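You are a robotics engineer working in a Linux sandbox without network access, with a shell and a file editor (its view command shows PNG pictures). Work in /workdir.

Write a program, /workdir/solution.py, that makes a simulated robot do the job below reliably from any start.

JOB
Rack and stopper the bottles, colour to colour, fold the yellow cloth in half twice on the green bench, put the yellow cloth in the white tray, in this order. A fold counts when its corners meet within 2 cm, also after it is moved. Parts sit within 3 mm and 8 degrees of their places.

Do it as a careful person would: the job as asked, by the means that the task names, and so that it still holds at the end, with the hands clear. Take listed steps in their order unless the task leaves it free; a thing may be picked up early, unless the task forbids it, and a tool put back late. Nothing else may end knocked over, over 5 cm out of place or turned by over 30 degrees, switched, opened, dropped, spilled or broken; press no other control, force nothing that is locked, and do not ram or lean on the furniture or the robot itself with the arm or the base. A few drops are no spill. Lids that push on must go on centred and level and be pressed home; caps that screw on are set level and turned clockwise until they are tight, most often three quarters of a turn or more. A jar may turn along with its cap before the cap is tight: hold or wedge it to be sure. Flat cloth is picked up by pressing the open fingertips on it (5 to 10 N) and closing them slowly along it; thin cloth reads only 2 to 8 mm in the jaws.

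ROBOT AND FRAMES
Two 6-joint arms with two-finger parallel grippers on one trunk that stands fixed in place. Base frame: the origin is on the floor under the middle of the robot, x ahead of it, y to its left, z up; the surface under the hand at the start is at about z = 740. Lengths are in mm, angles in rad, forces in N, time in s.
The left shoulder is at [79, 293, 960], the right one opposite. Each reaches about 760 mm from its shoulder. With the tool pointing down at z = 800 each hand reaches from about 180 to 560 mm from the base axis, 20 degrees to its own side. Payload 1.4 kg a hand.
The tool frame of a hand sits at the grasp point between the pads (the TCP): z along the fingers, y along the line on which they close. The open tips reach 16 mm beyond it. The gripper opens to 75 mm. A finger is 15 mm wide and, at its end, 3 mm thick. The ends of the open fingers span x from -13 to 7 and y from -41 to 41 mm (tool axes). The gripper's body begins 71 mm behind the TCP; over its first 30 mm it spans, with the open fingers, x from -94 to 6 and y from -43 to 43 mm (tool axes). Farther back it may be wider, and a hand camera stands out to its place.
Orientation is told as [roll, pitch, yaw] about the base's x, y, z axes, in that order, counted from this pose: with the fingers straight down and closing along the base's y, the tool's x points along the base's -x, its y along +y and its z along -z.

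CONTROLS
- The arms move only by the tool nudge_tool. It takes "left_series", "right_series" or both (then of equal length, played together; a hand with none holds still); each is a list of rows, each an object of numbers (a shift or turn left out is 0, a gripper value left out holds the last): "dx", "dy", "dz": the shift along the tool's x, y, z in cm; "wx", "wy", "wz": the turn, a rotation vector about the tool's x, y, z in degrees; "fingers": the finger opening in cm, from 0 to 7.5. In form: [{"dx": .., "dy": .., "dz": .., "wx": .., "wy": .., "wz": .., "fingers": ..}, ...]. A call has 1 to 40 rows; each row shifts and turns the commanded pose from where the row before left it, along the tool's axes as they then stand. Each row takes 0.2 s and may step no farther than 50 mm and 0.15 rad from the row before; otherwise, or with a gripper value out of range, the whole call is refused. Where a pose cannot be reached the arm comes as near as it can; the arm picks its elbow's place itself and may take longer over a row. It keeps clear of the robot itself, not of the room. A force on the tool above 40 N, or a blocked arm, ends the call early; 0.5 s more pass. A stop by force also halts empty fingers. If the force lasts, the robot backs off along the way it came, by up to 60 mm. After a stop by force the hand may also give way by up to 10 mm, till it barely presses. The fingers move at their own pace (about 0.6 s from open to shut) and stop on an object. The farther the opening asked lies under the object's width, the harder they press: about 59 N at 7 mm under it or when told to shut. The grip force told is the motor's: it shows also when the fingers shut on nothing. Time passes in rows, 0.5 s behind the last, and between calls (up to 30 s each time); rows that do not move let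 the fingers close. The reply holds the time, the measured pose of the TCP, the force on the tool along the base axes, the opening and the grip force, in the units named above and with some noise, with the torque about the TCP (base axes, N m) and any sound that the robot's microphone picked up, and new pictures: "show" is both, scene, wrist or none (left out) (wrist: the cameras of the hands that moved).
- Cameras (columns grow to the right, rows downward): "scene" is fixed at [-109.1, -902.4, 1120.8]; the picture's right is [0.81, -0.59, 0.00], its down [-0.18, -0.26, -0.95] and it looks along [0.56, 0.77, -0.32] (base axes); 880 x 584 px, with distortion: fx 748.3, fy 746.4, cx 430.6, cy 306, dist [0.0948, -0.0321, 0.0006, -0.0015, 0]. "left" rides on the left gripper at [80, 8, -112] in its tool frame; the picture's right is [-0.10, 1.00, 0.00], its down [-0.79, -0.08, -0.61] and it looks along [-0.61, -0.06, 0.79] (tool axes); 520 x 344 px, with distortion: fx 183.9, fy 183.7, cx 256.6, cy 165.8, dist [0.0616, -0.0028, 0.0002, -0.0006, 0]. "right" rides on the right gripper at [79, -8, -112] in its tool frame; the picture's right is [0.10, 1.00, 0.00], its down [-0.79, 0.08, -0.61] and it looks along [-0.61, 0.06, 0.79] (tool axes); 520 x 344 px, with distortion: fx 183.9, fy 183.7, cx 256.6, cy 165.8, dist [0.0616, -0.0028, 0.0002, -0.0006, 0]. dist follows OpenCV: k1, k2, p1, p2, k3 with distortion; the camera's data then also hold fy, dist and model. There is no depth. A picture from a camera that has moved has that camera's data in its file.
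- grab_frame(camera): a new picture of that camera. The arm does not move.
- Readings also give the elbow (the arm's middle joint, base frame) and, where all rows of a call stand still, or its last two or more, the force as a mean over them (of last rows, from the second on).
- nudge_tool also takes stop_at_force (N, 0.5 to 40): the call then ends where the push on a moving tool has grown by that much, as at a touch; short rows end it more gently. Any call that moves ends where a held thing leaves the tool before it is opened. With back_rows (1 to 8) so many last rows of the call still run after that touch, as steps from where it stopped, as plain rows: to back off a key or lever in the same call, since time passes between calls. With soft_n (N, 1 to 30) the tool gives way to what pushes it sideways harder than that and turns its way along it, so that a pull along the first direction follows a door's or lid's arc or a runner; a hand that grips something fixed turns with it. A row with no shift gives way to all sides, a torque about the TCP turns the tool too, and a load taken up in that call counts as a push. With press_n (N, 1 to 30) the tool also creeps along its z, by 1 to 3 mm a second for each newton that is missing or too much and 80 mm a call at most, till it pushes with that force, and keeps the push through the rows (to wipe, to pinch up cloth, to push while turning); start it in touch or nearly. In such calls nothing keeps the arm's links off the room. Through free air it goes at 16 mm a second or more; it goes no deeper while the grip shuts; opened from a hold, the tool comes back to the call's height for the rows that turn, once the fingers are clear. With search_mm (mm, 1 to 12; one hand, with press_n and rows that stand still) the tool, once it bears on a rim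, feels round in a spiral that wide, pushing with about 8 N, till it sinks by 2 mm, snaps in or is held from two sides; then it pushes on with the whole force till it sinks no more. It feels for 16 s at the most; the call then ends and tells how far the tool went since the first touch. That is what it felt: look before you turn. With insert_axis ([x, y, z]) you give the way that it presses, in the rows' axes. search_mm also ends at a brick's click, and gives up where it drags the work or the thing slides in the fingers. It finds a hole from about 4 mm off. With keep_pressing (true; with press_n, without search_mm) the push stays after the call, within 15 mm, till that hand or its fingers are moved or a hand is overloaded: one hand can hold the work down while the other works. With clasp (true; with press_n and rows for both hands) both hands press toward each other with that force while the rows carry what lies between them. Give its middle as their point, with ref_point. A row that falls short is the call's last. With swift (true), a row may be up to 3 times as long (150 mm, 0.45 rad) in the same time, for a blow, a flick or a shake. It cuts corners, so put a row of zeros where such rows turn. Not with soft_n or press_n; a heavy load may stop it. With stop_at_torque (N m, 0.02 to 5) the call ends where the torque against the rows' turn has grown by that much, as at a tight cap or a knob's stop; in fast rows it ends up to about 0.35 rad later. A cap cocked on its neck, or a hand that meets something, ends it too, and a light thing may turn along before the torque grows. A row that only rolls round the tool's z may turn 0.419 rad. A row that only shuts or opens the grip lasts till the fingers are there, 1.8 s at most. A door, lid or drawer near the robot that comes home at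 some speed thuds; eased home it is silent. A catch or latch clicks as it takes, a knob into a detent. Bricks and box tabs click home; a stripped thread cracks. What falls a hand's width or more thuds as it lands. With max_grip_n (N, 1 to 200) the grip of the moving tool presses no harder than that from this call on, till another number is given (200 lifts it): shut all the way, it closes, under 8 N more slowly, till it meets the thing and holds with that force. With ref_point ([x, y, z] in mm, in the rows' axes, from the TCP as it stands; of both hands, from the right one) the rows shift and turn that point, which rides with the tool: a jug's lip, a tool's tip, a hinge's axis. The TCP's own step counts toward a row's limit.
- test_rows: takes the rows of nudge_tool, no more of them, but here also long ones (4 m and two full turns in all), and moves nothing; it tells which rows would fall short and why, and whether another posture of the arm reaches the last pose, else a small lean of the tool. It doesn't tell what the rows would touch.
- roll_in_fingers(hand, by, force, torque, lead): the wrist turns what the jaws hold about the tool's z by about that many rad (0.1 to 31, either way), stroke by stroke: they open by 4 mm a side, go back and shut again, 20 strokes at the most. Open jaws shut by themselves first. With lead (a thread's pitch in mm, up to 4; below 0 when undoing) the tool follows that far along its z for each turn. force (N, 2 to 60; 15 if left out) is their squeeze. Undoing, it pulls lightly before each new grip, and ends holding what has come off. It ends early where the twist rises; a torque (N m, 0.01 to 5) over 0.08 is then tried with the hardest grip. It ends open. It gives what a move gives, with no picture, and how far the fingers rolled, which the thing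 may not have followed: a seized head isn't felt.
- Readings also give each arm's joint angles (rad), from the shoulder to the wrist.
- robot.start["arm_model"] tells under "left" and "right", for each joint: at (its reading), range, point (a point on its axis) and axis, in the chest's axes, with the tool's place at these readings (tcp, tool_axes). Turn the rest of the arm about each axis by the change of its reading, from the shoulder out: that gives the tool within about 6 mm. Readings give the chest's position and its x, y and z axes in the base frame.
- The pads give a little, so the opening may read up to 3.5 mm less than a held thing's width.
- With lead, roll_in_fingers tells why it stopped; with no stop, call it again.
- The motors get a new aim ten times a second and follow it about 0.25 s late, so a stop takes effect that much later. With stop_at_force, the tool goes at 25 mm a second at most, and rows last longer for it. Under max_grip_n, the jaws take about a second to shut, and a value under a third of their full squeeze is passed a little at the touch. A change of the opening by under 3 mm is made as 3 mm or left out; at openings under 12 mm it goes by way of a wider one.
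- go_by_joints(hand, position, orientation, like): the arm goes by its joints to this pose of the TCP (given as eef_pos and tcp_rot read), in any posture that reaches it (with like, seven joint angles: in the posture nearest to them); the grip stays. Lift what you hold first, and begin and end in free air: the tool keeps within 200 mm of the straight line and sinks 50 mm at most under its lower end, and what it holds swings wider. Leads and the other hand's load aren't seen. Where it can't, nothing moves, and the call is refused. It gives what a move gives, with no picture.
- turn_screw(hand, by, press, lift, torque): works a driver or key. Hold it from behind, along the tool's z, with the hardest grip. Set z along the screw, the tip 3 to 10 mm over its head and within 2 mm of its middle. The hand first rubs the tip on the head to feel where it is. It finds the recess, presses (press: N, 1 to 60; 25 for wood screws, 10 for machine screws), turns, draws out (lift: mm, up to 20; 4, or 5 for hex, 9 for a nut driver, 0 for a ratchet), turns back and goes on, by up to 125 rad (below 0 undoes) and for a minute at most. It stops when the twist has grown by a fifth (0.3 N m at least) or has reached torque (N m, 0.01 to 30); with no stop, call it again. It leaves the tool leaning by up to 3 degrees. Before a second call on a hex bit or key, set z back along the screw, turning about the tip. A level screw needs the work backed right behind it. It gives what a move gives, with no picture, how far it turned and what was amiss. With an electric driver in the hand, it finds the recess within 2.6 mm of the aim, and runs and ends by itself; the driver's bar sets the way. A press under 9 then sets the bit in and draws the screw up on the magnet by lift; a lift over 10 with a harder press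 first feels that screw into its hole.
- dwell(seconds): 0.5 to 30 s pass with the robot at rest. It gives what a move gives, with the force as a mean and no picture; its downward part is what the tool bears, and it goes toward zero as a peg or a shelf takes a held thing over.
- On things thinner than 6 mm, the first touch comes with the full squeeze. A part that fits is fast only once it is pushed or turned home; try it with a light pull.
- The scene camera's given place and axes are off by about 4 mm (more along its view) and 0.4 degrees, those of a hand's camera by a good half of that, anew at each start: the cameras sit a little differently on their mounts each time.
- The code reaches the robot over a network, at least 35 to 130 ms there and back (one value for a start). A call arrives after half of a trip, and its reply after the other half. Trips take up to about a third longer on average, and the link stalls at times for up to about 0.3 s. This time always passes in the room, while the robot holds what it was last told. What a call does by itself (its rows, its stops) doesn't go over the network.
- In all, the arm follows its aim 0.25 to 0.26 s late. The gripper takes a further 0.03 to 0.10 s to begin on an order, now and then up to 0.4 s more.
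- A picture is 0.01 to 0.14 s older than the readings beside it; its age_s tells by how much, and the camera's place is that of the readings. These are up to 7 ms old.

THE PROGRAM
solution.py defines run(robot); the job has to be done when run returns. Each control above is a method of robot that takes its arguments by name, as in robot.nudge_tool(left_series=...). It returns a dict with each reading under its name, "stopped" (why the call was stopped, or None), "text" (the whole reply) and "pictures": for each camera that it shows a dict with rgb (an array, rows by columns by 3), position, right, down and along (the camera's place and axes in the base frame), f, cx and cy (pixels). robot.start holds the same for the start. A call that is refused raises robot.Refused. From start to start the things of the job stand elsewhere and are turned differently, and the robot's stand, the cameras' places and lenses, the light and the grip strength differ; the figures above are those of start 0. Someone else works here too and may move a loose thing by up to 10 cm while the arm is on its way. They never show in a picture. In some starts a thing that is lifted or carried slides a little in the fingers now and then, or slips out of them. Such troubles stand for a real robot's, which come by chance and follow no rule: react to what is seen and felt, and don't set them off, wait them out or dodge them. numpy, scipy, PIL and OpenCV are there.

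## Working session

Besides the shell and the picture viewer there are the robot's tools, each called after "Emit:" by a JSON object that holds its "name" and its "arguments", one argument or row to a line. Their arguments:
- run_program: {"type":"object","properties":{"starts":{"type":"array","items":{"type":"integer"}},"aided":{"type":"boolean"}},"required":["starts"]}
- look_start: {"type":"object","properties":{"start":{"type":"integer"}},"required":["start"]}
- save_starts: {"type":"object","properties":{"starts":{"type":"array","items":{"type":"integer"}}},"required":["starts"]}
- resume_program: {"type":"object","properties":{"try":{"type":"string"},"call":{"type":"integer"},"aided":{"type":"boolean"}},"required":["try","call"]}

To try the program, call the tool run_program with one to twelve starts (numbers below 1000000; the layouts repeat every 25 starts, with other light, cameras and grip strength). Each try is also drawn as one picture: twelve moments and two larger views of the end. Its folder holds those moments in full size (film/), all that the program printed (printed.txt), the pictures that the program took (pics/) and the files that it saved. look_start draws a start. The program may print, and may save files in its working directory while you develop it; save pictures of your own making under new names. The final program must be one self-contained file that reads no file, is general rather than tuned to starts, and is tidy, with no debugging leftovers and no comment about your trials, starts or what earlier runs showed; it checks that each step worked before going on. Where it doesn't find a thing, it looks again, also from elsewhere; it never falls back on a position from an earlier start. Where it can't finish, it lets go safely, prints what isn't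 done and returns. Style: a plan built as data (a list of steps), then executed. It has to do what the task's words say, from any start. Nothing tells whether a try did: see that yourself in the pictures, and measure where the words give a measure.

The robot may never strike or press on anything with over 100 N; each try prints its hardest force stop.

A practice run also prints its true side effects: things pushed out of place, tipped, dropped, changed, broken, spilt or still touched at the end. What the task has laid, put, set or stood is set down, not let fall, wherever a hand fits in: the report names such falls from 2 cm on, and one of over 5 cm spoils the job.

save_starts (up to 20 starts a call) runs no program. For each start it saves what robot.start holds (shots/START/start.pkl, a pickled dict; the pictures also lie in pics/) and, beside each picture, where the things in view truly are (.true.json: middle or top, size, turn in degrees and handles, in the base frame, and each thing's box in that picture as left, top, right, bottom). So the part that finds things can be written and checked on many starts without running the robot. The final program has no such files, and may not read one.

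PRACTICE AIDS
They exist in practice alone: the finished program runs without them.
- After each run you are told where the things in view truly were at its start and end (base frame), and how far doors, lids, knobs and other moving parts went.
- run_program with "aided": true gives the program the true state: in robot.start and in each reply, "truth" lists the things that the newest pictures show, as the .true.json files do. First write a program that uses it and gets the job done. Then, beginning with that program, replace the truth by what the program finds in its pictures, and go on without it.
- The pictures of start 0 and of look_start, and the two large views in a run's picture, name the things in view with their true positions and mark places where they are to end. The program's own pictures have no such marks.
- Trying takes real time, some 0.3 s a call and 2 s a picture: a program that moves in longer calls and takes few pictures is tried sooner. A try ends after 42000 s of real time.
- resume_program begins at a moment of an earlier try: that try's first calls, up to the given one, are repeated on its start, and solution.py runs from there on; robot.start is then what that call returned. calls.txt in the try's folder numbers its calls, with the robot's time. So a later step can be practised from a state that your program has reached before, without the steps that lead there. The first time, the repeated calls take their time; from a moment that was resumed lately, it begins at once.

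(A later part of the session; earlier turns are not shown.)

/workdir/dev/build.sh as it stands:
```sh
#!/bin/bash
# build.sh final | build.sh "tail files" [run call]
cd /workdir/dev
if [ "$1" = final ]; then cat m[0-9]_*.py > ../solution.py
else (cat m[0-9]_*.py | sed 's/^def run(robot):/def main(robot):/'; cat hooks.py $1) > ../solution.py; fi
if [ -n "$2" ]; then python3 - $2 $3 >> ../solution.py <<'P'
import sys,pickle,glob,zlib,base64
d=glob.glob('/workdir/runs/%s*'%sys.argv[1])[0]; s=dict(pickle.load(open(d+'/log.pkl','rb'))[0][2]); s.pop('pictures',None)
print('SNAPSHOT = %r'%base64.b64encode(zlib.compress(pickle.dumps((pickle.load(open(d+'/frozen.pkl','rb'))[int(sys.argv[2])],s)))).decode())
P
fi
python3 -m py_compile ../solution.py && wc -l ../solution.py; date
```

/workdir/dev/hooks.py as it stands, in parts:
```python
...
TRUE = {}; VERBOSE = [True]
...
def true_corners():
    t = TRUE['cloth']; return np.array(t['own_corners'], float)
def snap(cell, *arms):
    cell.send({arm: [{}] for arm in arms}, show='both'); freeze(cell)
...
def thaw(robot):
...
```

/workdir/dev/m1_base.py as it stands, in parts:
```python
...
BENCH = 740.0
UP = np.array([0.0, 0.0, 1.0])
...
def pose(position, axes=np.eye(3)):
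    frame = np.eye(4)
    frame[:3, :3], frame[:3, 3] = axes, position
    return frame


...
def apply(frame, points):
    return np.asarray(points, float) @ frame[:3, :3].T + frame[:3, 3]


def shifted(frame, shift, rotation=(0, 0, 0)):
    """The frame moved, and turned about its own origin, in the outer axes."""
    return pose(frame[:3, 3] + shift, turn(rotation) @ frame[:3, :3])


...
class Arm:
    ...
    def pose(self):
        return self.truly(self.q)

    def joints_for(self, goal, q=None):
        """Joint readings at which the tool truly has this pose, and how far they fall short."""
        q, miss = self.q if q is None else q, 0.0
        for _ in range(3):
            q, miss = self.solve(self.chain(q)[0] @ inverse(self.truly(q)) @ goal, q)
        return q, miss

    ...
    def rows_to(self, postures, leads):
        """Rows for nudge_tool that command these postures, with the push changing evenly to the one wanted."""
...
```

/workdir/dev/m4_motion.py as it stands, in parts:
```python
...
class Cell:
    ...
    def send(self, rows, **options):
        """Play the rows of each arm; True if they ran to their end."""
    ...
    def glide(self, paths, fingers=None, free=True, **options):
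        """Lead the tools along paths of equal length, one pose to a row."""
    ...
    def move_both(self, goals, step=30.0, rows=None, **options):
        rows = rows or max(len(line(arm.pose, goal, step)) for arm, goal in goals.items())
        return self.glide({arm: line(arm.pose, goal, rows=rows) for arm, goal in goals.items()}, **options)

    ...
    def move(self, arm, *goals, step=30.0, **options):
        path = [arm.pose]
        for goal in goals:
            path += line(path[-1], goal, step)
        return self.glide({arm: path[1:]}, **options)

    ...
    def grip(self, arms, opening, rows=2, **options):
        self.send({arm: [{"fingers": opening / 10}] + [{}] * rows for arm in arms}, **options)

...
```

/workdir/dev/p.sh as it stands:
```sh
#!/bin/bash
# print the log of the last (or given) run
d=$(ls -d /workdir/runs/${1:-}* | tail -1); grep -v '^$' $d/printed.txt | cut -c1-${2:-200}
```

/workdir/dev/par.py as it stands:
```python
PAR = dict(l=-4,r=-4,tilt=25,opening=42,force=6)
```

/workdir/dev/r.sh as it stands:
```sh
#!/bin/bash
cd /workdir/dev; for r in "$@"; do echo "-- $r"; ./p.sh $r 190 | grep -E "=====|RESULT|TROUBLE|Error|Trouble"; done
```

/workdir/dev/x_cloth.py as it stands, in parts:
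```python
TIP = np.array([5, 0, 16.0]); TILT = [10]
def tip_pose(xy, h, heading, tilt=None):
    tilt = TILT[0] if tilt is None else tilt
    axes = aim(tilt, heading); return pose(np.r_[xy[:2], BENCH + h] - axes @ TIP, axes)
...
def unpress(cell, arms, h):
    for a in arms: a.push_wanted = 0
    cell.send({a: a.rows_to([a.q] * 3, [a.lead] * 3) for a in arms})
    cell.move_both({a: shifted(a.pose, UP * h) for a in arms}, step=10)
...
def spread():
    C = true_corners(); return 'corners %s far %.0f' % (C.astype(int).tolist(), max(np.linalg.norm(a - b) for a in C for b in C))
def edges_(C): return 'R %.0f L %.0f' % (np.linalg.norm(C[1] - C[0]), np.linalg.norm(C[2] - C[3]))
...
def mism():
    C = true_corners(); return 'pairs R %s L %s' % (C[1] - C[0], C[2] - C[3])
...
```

View /workdir/pics/a.png

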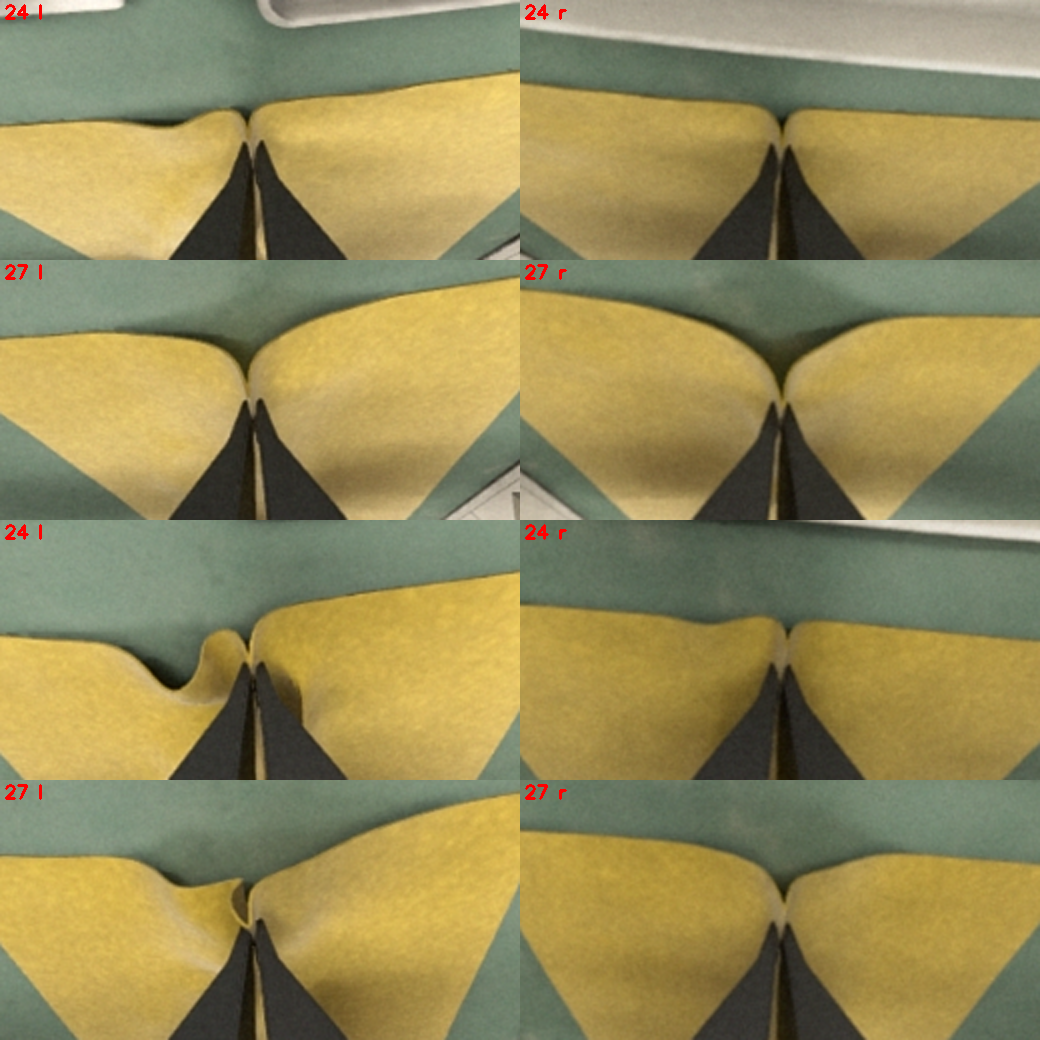

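```bash
cd /workdir/dev; cat >> x_cloth.py <<'P'
def unpinch(cell, arms, to=60, force=5):
    for a in arms: a.push_wanted = 0
    cell.send({a: a.rows_to([a.q] * 3, [a.lead] * 3) for a in arms})
    cell.grip(arms, 6, rows=1)
    rows = {}
    for a in arms:
        a.push_wanted = force; rows[a] = a.rows_to([a.q] * 3, [a.lead] * 3)
        rows[a] += [r for w in np.arange(13, to + 1, 4) for r in ({'fingers': float(w) / 10, 'dz': 0.001}, {'dz': -0.001})]
    cell.send(rows, show='both')
P
cat > e12.py <<'P'
def main(robot):
    cell = thaw(robot); W = cell.world; L, R = cell.left, cell.right; A = [L, R]
    unpinch(cell, A); print('RESULT', edges_(true_corners()), spread())
    unpress(cell, A, 50); snap(cell, L, R); print('RESULT', edges_(true_corners()), spread())
P
./build.sh "x_cloth.py e12.py" 024 24
```

```text
1220 ../solution.py
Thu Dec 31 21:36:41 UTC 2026
```

Emit:
{"name": "resume_program", "arguments": {
  "try": "024_start5",
  "call": 24,
  "aided": true
}}

```text
start 5: the program ran to its end; ended at 82 s after 6 calls; force stops 0; side effects: none; picture: runs/026_start5/film.png
truly, at the start (base frame, mm): bottle rack middle [440.0, 360.0, 753.0], turned -90.0 degrees; red density bottle middle [620.0, 288.0, 783.0], turned -90.0 degrees; red stopper middle [550.0, 360.0, 765.0], turned -90.0 degrees; blue density bottle middle [620.0, 432.0, 783.0], turned -90.0 degrees; blue stopper middle [550.0, 288.0, 765.0], turned -90.0 degrees; black density bottle middle [620.0, 360.0, 783.0], turned -90.0 degrees; black stopper middle [550.0, 432.0, 765.0], turned -90.0 degrees; yellow cloth middle [514.0, 40.0, 741.0], its own corners [[367.0, -126.0, 741.0], [664.0, -129.0, 742.0], [662.0, 210.0, 741.0], [364.0, 206.0, 746.0]], 100%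 lying open; green bench top [520.0, 40.0, 740.0], turned -90.0 degrees; cloth tray top [510.0, -290.0, 744.0], turned -90.0 degrees; white tray middle [510.0, -290.0, 752.0], turned -90.0 degrees
truly, at the end (base frame, mm): bottle rack middle [440.0, 360.0, 753.0], turned -90.0 degrees; red density bottle middle [620.0, 288.0, 783.0], turned -90.0 degrees; red stopper middle [550.0, 360.0, 765.0], turned -90.0 degrees; blue density bottle middle [620.0, 432.0, 783.0], turned -90.0 degrees; blue stopper middle [550.0, 288.0, 765.0], turned -90.0 degrees; black density bottle middle [620.0, 360.0, 783.0], turned -90.0 degrees; black stopper middle [550.0, 432.0, 765.0], turned -90.0 degrees; yellow cloth middle [516.0, 41.0, 742.0], its own corners [[378.0, -128.0, 741.0], [664.0, -123.0, 742.0], [648.0, 216.0, 741.0], [380.0, 208.0, 745.0]], 96% lying open; green bench top [520.0, 40.0, 740.0], turned -90.0 degrees; cloth tray top [510.0, -290.0, 744.0], turned -90.0 degrees; white tray middle [510.0, -290.0, 752.0], turned -90.0 degrees; bottle tray middle [590.0, 360.0, 748.0], turned -90.0 degrees; density bottle leaflet middle [784.0, -31.0, 873.0], turned -89.0 degrees
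```

```bash
cd /workdir/dev; ./p.sh 026 330 | grep -v CLOTH | head -30
```

```text
#25 59s unpinch L[517.9 186.  761.5] t10 w2.2 F[-3.  1.  3.] R[ 520.1 -107.2  758.8] t10 w2.0 F[3. 3. 2.] 
#26 61s grip<unpinch:1210 L[520.6 185.2 761.7] t10 w5.3 F[ 2. -0.  4.] R[ 520.6 -105.5  758.3] t10 w4.9 F[-6. -4.  4.] 
#27 78s unpinch L[526.7 184.7 761.4] t10 w56.8 F[ 3. -0.  8.] R[ 515.8 -106.3  757.7] t10 w57.1 F[-4. -2.  8.] 
RESULT R 285 L 266 corners [[378, -128, 741], [663, -123, 742], [647, 216, 741], [381, 208, 745]] far 437
#28 79s unpress L[527.3 184.7 762.9] t10 w56.8 F[-3.  1.  3.] R[ 515.8 -105.   758.8] t9 w57.1 F[-3. -1.  6.] 
#29 82s move_both<unpress:1142 L[526.9 184.7 808.1] t9 w56.8 F[ 1.  1. -2.] R[ 516.2 -106.2  806.6] t10 w57.3 F[ 1.  0. -2.] 
#30 82s snap L[527.  184.7 808.1] t9 w56.8 F[-0.  0. -2.] R[ 516.3 -106.2  806.5] t10 w57.3 F[ 0.  0. -2.] 
RESULT R 286 L 268 corners [[378, -128, 741], [664, -123, 742], [648, 216, 741], [380, 208, 745]] far 437
real time 76
```

```bash
cd /workdir/dev; cat > e13.py <<'P'
def arrive(cell, arm, goal, point, tries=4, run_up=10, least=0.4, shares=(0, 0.3, 0.6, 0.85, 1)):
    q = arm.joints_for(goal)[0]
    way = q - arm.joints_for(shifted(goal, UP * run_up), q)[0]
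    ahead = (way >= 0).astype(int); J = np.arange(6)
    way = (2 * ahead - 1) * np.maximum(abs(way), np.radians(least))
    out = []
    for _ in range(tries):
        postures = [(arm.q + q - way) / 2, q - way, q - way] + [q - way * (1 - s) for s in shares]
        leads = [arm.lag[1 - ahead, J]] * 3 + [arm.lag[ahead, J]] * len(shares)
        arm.lead = leads[-1]
        cell.send({arm: arm.rows_to(postures, leads)})
        miss = q - arm.q; arm.lag[ahead, J] += miss; arm.lag[1 - ahead, J] += 0.5 * miss
        out.append('%s %s' % (apply(arm.pose, point) - apply(goal, point), (np.degrees(miss) * 100).round().astype(int)))
    cell.send({arm: [{}] * 2}); out.append('rest %s' % (apply(arm.pose, point) - apply(goal, point)))
    print('RESULT', np.degrees(way), '\nRESULT   ' + '\nRESULT   '.join(out))
def main(robot):
    cell = thaw(robot); W = cell.world; L, R = cell.left, cell.right
    for arm, xy, hd, t, o in [(L, [513, 188], -90, 10, {}), (L, [480, 150], 0, 25, dict(least=0.8)), (L, [400, 100], -30, 15, dict(shares=(0, .2, .4, .6, .75, .87, .95, 1))),
                              (L, [560, 180], -10, 30, dict(least=0.25, run_up=5))]:
        g = tip_pose(xy, 20, hd, t); cell.move(arm, shifted(g, UP * 40)); cell.move(arm, shifted(g, UP * 10), step=10)
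        arrive(cell, arm, g, TIP, **o)
P
./build.sh "x_cloth.py e13.py" 014 18
```

```text
1237 ../solution.py
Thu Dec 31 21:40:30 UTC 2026
```

Emit:
{"name": "resume_program", "arguments": {
  "try": "014_start5",
  "call": 18,
  "aided": true
}}

```text
start 5: the program ran to its end; ended at 102 s after 28 calls; force stops 0; side effects: none; picture: runs/027_start5/film.png
truly, at the start (base frame, mm): bottle rack middle [440.0, 360.0, 753.0], turned -90.0 degrees; red density bottle middle [620.0, 288.0, 783.0], turned -90.0 degrees; red stopper middle [550.0, 360.0, 765.0], turned -90.0 degrees; blue density bottle middle [620.0, 432.0, 783.0], turned -90.0 degrees; blue stopper middle [550.0, 288.0, 765.0], turned -90.0 degrees; black density bottle middle [620.0, 360.0, 783.0], turned -90.0 degrees; black stopper middle [550.0, 432.0, 765.0], turned -90.0 degrees; yellow cloth middle [514.0, 40.0, 741.0], its own corners [[367.0, -126.0, 741.0], [664.0, -129.0, 742.0], [662.0, 210.0, 741.0], [364.0, 206.0, 746.0]], 100% lying open; green bench top [520.0, 40.0, 740.0], turned -90.0 degrees; cloth tray top [510.0, -290.0, 744.0], turned -90.0 degrees; white tray middle [510.0, -290.0, 752.0], turned -90.0 degrees
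truly, at the end (base frame, mm): bottle rack middle [440.0, 360.0, 753.0], turned -90.0 degrees; red density bottle middle [620.0, 288.0, 783.0], turned -90.0 degrees; red stopper middle [550.0, 360.0, 765.0], turned -90.0 degrees; blue density bottle middle [620.0, 432.0, 783.0], turned -90.0 degrees; blue stopper middle [550.0, 288.0, 765.0], turned -90.0 degrees; black density bottle middle [620.0, 360.0, 783.0], turned -90.0 degrees; black stopper middle [550.0, 432.0, 765.0], turned -90.0 degrees; yellow cloth middle [514.0, 40.0, 741.0], its own corners [[367.0, -126.0, 741.0], [664.0, -129.0, 742.0], [662.0, 210.0, 741.0], [364.0, 206.0, 746.0]], 100% lying open; green bench top [520.0, 40.0, 740.0], turned -90.0 degrees; cloth tray top [510.0, -290.0, 744.0], turned -90.0 degrees; bottle tray middle [590.0, 360.0, 748.0], turned -90.0 degrees; white tray middle [510.0, -290.0, 752.0], turned -90.0 degrees; density bottle leaflet middle [784.0, -31.0, 873.0], turned -89.0 degrees
```

```bash
cd /workdir/dev; ./r.sh 027; cat >> x_cloth.py <<'P'
def trace2(cell, pts, step=10, show='both'):
    """pts: (x, h, roll outward) for both hands, y and tilt kept"""
    paths = {}
    for a in (cell.left, cell.right):
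        p0 = a.pose @ pose(TIP); r0 = np.degrees(np.arctan2(p0[0, 2], -p0[2, 2])); path = [p0]; last = np.array([p0[0, 3], p0[2, 3] - BENCH, r0]); n0 = None
        paths[a] = (p0, last)
    mean = np.mean([v[1] for v in paths.values()], 0); seq = []; cur = mean
    for p in pts:
        p = np.array(p, float); n = max(2, int(np.ceil(np.linalg.norm((p - cur) * [1, 1, 3]) / step))); seq += [cur + (p - cur) * (k + 1) / n for k in range(n)]; cur = p
    cell.glide({a: [shifted(p0, [s[0] - mean[0], 0, s[1] - last[1]], [0, -np.radians(s[2] - last[2]), 0]) @ pose(-TIP) for s in seq] for a, (p0, last) in paths.items()}, **({'show': show} if show else {}))
P
cat > e14.py <<'P'
def main(robot):
    cell = thaw(robot); L, R = cell.left, cell.right; A = [L, R]
    for name, pts in [('1.7', [(480, 135, 20), (400, 88, 15), (290, 10, 0)]), ('1.3', [(480, 135, 20), (410, 80, 15), (320, 10, 0)]), ('skim', [(490, 132, 20), (440, 122, 20), (380, 90, 15), (290, 10, 0)])]:
        trace2(cell, [(min(500, L.pose[0, 3] + 20), 160, 20), (505, 160, 20)], 16); print('RESULT hang', name, mism(), true_corners()[:, 2])
        for p in pts:
            trace2(cell, [p]); print('RESULT   ', p, mism(), true_corners()[:, 2])
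    cell.grip(A, 24); cell.move_both({a: shifted(a.pose, UP * 100) for a in A}, step=12); snap(cell, L, R); print('RESULT left', mism(), TRUE['cloth'])
P
./build.sh "x_cloth.py e14.py" 020 27
```

```text
-- 027
RESULT [-0.4  1.   0.6 -1.6 -0.4 -0.4] 
RESULT   [-1.1 -0.3  0.7] [-20   9   0 -26 -28 -15]
RESULT   [-1.6 -0.6 -1.3] [ -9 -15  -4 -13  10   6]
RESULT   [1.8 0.5 1.8] [ 9 12 24 -9 -9  4]
RESULT   [-0.5 -0.3 -0.6] [-5 -7 -1 -1  1 -5]
RESULT   rest [-0.5 -0.3 -0.6]
RESULT [-0.8  1.4  0.8 -1.9 -0.8 -0.8] 
RESULT   [-0.6  1.2  0.2] [  7  29 -50  37 -10   5]
RESULT   [-0.  -0.7  0.1] [  6  -4  13 -12  38  14]
RESULT   [-1.3  0.3 -1.8] [ -2 -18 -15   6  -7 -36]
RESULT   [ 1.5 -1.5  1.2] [-27  -7  40 -17 -41 -14]
RESULT   rest [ 1.5 -1.4  1.2]
RESULT [-0.4  1.4  0.5 -1.9 -0.4 -0.4] 
RESULT   [0.7 0.7 0.3] [ 14  -3  16 -19  -2  -2]
RESULT   [-0.7  0.  -0.1] [-10  21 -40  35  -8   3]
RESULT   [ 0.6 -0.5 -0.7] [  2 -23  20   2  -3 -35]
RESULT   [-0.6  1.4  1.1] [ 11  17   6 -51   4  27]
RESULT   rest [-0.7  1.4  1. ]
RESULT [-0.2  0.6  0.2 -0.8 -0.2 -0.2] 
RESULT   [-0.  1. -1.] [ 14  -6 -16  25  11   8]
RESULT   [-2.7  0.2 -1.1] [ -8   4 -17 -38  -9 -14]
RESULT   [ 1.2 -1.2  0.2] [ -3   1 -14  57  21   6]
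RESULT   [-0.6 -0.1  0.4] [  0   8  -2 -15  10   5]
RESULT   rest [-0.7 -0.1  0.4]
1233 ../solution.py
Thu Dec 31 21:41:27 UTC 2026
```

Emit:
{"name": "resume_program", "arguments": {
  "try": "020_start5",
  "call": 27,
  "aided": true
}}

```text
start 5: the program ran to its end; ended at 104 s after 16 calls; force stops 0; side effects: none; picture: runs/028_start5/film.png
truly, at the start (base frame, mm): bottle rack middle [440.0, 360.0, 753.0], turned -90.0 degrees; red density bottle middle [620.0, 288.0, 783.0], turned -90.0 degrees; red stopper middle [550.0, 360.0, 765.0], turned -90.0 degrees; blue density bottle middle [620.0, 432.0, 783.0], turned -90.0 degrees; blue stopper middle [550.0, 288.0, 765.0], turned -90.0 degrees; black density bottle middle [620.0, 360.0, 783.0], turned -90.0 degrees; black stopper middle [550.0, 432.0, 765.0], turned -90.0 degrees; yellow cloth middle [514.0, 40.0, 741.0], its own corners [[367.0, -126.0, 741.0], [664.0, -129.0, 742.0], [662.0, 210.0, 741.0], [364.0, 206.0, 746.0]], 100% lying open; green bench top [520.0, 40.0, 740.0], turned -90.0 degrees; cloth tray top [510.0, -290.0, 744.0], turned -90.0 degrees; white tray middle [510.0, -290.0, 752.0], turned -90.0 degrees
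truly, at the end (base frame, mm): bottle rack middle [440.0, 360.0, 753.0], turned -90.0 degrees; red density bottle middle [620.0, 288.0, 783.0], turned -90.0 degrees; red stopper middle [550.0, 360.0, 765.0], turned -90.0 degrees; blue density bottle middle [620.0, 432.0, 783.0], turned -90.0 degrees; blue stopper middle [550.0, 288.0, 765.0], turned -90.0 degrees; black density bottle middle [620.0, 360.0, 783.0], turned -90.0 degrees; black stopper middle [550.0, 432.0, 765.0], turned -90.0 degrees; yellow cloth middle [360.0, 38.0, 742.0], its own corners [[424.0, -132.0, 741.0], [429.0, -132.0, 744.0], [432.0, 207.0, 742.0], [431.0, 206.0, 741.0]], 50% lying open; green bench top [520.0, 40.0, 740.0], turned -90.0 degrees; cloth tray top [510.0, -290.0, 744.0], turned -90.0 degrees; white tray middle [510.0, -290.0, 752.0], turned -90.0 degrees; bottle tray middle [590.0, 360.0, 748.0], turned -90.0 degrees
```

```bash
cd /workdir/dev; ./r.sh 028
```

```text
-- 028
RESULT hang 1.7 pairs R [12.  0.  4.] L [20.  2.  2.] [768. 772. 761. 759.]
RESULT    (480, 135, 20) pairs R [23.  0.  0.] L [15.  1.  0.] [741. 741. 741. 741.]
RESULT    (400, 88, 15) pairs R [14. -3.  3.] L [14. -1.  0.] [741. 744. 741. 741.]
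RESULT    (290, 10, 0) pairs R [ 6. -1.  6.] L [1. 2. 2.] [741. 747. 743. 741.]
RESULT hang 1.3 pairs R [13.  3.  5.] L [9. 2. 4.] [767. 772. 765. 761.]
RESULT    (480, 135, 20) pairs R [15.  0.  1.] L [21.  3.  0.] [741. 742. 741. 741.]
RESULT    (410, 80, 15) pairs R [ 4. -2.  2.] L [31. -2.  0.] [741. 743. 741. 741.]
RESULT    (320, 10, 0) pairs R [ 3. -1.  3.] L [2. 0. 1.] [741. 744. 742. 741.]
RESULT hang skim pairs R [17.  3.  5.] L [14.  3.  3.] [768. 773. 768. 765.]
RESULT    (490, 132, 20) pairs R [18. -3.  1.] L [12.  2.  0.] [741. 742. 741. 741.]
RESULT    (440, 122, 20) pairs R [13. -1.  2.] L [9. 2. 0.] [741. 743. 741. 741.]
RESULT    (380, 90, 15) pairs R [ 8. -3.  0.] L [8. 2. 1.] [741. 741. 742. 741.]
RESULT    (290, 10, 0) pairs R [4. 0. 3.] L [1. 1. 2.] [741. 744. 743. 741.]
RESULT left pairs R [5. 0. 3.] L [1. 1. 1.] {'name': 'yellow cloth', 'centre': [360.0, 38.0, 742.0], 'corners': [[432.0, 207.0, 742.0], [284.0, 203.0, 744.0], [283.0, -127.0, 753.0], [429.0,
```

```bash
cd /workdir; ls -la . dev; wc -l dev/*.py; cat dev/build.sh dev/v.sh dev/r.sh dev/p.sh
```

```text
.:
total 176
drwxr-xr-x  8 agent agent   4096 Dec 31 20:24 .
drwxr-xr-x 22 root  root    4096 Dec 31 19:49 ..
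drwxr-xr-x  2 agent agent   4096 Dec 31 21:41 __pycache__
drwxr-xr-x  2 agent agent   4096 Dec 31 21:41 dev
drwxr-xr-x  2 agent agent   4096 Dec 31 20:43 pics
drwxr-xr-x 29 agent agent   4096 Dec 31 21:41 runs
drwxr-xr-x 17 agent agent   4096 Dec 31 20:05 shots
-rw-r--r--  1 agent agent 140574 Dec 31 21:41 solution.py
drwxr-xr-x  3 agent agent   4096 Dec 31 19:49 start0

dev:
total 5608
drwxr-xr-x 2 agent agent    4096 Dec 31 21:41 .
drwxr-xr-x 8 agent agent    4096 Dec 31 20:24 ..
-rwxr-xr-x 1 agent agent     678 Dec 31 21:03 build.sh
-rw-r--r-- 1 agent agent    3789 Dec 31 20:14 cal1.py
-rw-r--r-- 1 agent agent    2162 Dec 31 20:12 cal2.py
-rw-r--r-- 1 agent agent    2525 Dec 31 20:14 cal3.py
-rw-r--r-- 1 agent agent    3349 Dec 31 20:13 cal4.py
-rw-r--r-- 1 agent agent    2266 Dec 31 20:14 cal5.py
-rw-r--r-- 1 agent agent     828 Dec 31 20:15 cal6.py
-rw-r--r-- 1 agent agent    3063 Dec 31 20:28 dbg.py
-rw-r--r-- 1 agent agent    1955 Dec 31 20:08 e1.py
-rw-r--r-- 1 agent agent     623 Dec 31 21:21 e10.py
-rw-r--r-- 1 agent agent     752 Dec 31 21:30 e11.py
-rw-r--r-- 1 agent agent     264 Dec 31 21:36 e12.py
-rw-r--r-- 1 agent agent    1512 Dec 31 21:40 e13.py
-rw-r--r-- 1 agent agent     688 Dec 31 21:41 e14.py
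-rw-r--r-- 1 agent agent    1503 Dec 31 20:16 e2.py
-rw-r--r-- 1 agent agent     427 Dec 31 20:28 e3.py
-rw-r--r-- 1 agent agent    1747 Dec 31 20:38 e4.py
-rw-r--r-- 1 agent agent    3502 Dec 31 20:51 e5.py
-rw-r--r-- 1 agent agent    1364 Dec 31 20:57 e5b.py
-rw-r--r-- 1 agent agent    3895 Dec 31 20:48 e6.py
-rw-r--r-- 1 agent agent    1098 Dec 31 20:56 e6b.py
-rw-r--r-- 1 agent agent     727 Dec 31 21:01 e7.py
-rw-r--r-- 1 agent agent     874 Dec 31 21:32 e8.py
-rw-r--r-- 1 agent agent    1691 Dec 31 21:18 e9.py
-rw-r--r-- 1 agent agent     264 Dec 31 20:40 ed.py
-rw-r--r-- 1 agent agent    5141 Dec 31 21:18 hooks.py
-rw-r--r-- 1 agent agent    2457 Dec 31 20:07 kin0.py
-rw-r--r-- 1 agent agent     528 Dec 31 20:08 log0.py
-rw-r--r-- 1 agent agent   10033 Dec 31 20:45 m1_base.py
-rw-r--r-- 1 agent agent   13244 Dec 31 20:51 m2_vision.py
-rw-r--r-- 1 agent agent   15502 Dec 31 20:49 m3_world.py
-rw-r--r-- 1 agent agent    4831 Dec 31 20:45 m4_motion.py
-rw-r--r-- 1 agent agent    7210 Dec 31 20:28 m5_bottles.py
-rwxr-xr-x 1 agent agent     147 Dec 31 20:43 p.sh
-rw-r--r-- 1 agent agent      49 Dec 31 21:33 par.py
-rw-r--r-- 1 agent agent     646 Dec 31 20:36 plot.py
-rw-r--r-- 1 agent agent 5414412 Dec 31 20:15 poses5.pkl
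-rw-r--r-- 1 agent agent   38403 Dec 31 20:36 qc5.pkl
-rwxr-xr-x 1 agent agent     128 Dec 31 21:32 r.sh
-rw-r--r-- 1 agent agent     867 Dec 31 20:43 raw.py
-rw-r--r-- 1 agent agent     358 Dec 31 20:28 sh.py
-rw-r--r-- 1 agent agent     613 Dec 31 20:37 t_a.py
-rw-r--r-- 1 agent agent     693 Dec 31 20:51 t_b.py
-rw-r--r-- 1 agent agent     675 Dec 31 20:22 t_c.py
-rw-r--r-- 1 agent agent     713 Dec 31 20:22 t_f.py
-rw-r--r-- 1 agent agent    1743 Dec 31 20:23 t_f2.py
-rw-r--r-- 1 agent agent     591 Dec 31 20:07 t_ik.py
-rw-r--r-- 1 agent agent     368 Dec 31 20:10 t_j.py
-rw-r--r-- 1 agent agent    1556 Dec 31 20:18 t_k.py
-rw-r--r-- 1 agent agent     442 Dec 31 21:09 t_r.py
-rw-r--r-- 1 agent agent     509 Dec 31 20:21 t_s.py
-rw-r--r-- 1 agent agent     830 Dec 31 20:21 t_w.py
-rw-r--r-- 1 agent agent     393 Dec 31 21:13 t_x.py
-rw-r--r-- 1 agent agent     842 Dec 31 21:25 two.py
-rwxr-xr-x 1 agent agent     144 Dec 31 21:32 v.sh
-rw-r--r-- 1 agent agent    5358 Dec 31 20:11 vis0.py
-rw-r--r-- 1 agent agent    6267 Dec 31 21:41 x_cloth.py
    75 dev/cal1.py
    31 dev/cal2.py
    38 dev/cal3.py
    52 dev/cal4.py
    38 dev/cal5.py
    12 dev/cal6.py
    51 dev/dbg.py
    32 dev/e1.py
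     9 dev/e10.py
    11 dev/e11.py
     4 dev/e12.py
    21 dev/e13.py
     7 dev/e14.py
    34 dev/e2.py
     8 dev/e3.py
    29 dev/e4.py
    58 dev/e5.py
    22 dev/e5b.py
    67 dev/e6.py
    20 dev/e6b.py
    12 dev/e7.py
    11 dev/e8.py
    24 dev/e9.py
     4 dev/ed.py
    94 dev/hooks.py
    47 dev/kin0.py
    12 dev/log0.py
   232 dev/m1_base.py
   256 dev/m2_vision.py
   287 dev/m3_world.py
    97 dev/m4_motion.py
   161 dev/m5_bottles.py
     1 dev/par.py
     8 dev/plot.py
    14 dev/raw.py
     4 dev/sh.py
    13 dev/t_a.py
    12 dev/t_b.py
    12 dev/t_c.py
    14 dev/t_f.py
    29 dev/t_f2.py
    12 dev/t_ik.py
    11 dev/t_j.py
    27 dev/t_k.py
    10 dev/t_r.py
     7 dev/t_s.py
    14 dev/t_w.py
     7 dev/t_x.py
    15 dev/two.py
    79 dev/vis0.py
    98 dev/x_cloth.py
  2243 total
#!/bin/bash
# build.sh final | build.sh "tail files" [run call]
cd /workdir/dev
if [ "$1" = final ]; then cat m[0-9]_*.py > ../solution.py
else (cat m[0-9]_*.py | sed 's/^def run(robot):/def main(robot):/'; cat hooks.py $1) > ../solution.py; fi
if [ -n "$2" ]; then python3 - $2 $3 >> ../solution.py <<'P'
import sys,pickle,glob,zlib,base64
d=glob.glob('/workdir/runs/%s*'%sys.argv[1])[0]; s=dict(pickle.load(open(d+'/log.pkl','rb'))[0][2]); s.pop('pictures',None)
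print('SNAPSHOT = %r'%base64.b64encode(zlib.compress(pickle.dumps((pickle.load(open(d+'/frozen.pkl','rb'))[int(sys.argv[2])],s)))).decode())
P
fi
python3 -m py_compile ../solution.py && wc -l ../solution.py; date
#!/bin/bash
# v.sh tail run call "dict args"
cd /workdir/dev; echo "PAR = dict($4)" > par.py; ./build.sh "x_cloth.py par.py $1" $2 $3 | head -1
#!/bin/bash
cd /workdir/dev; for r in "$@"; do echo "-- $r"; ./p.sh $r 190 | grep -E "=====|RESULT|TROUBLE|Error|Trouble"; done
#!/bin/bash
# print the log of the last (or given) run
d=$(ls -d /workdir/runs/${1:-}* | tail -1); grep -v '^$' $d/printed.txt | cut -c1-${2:-200}
```

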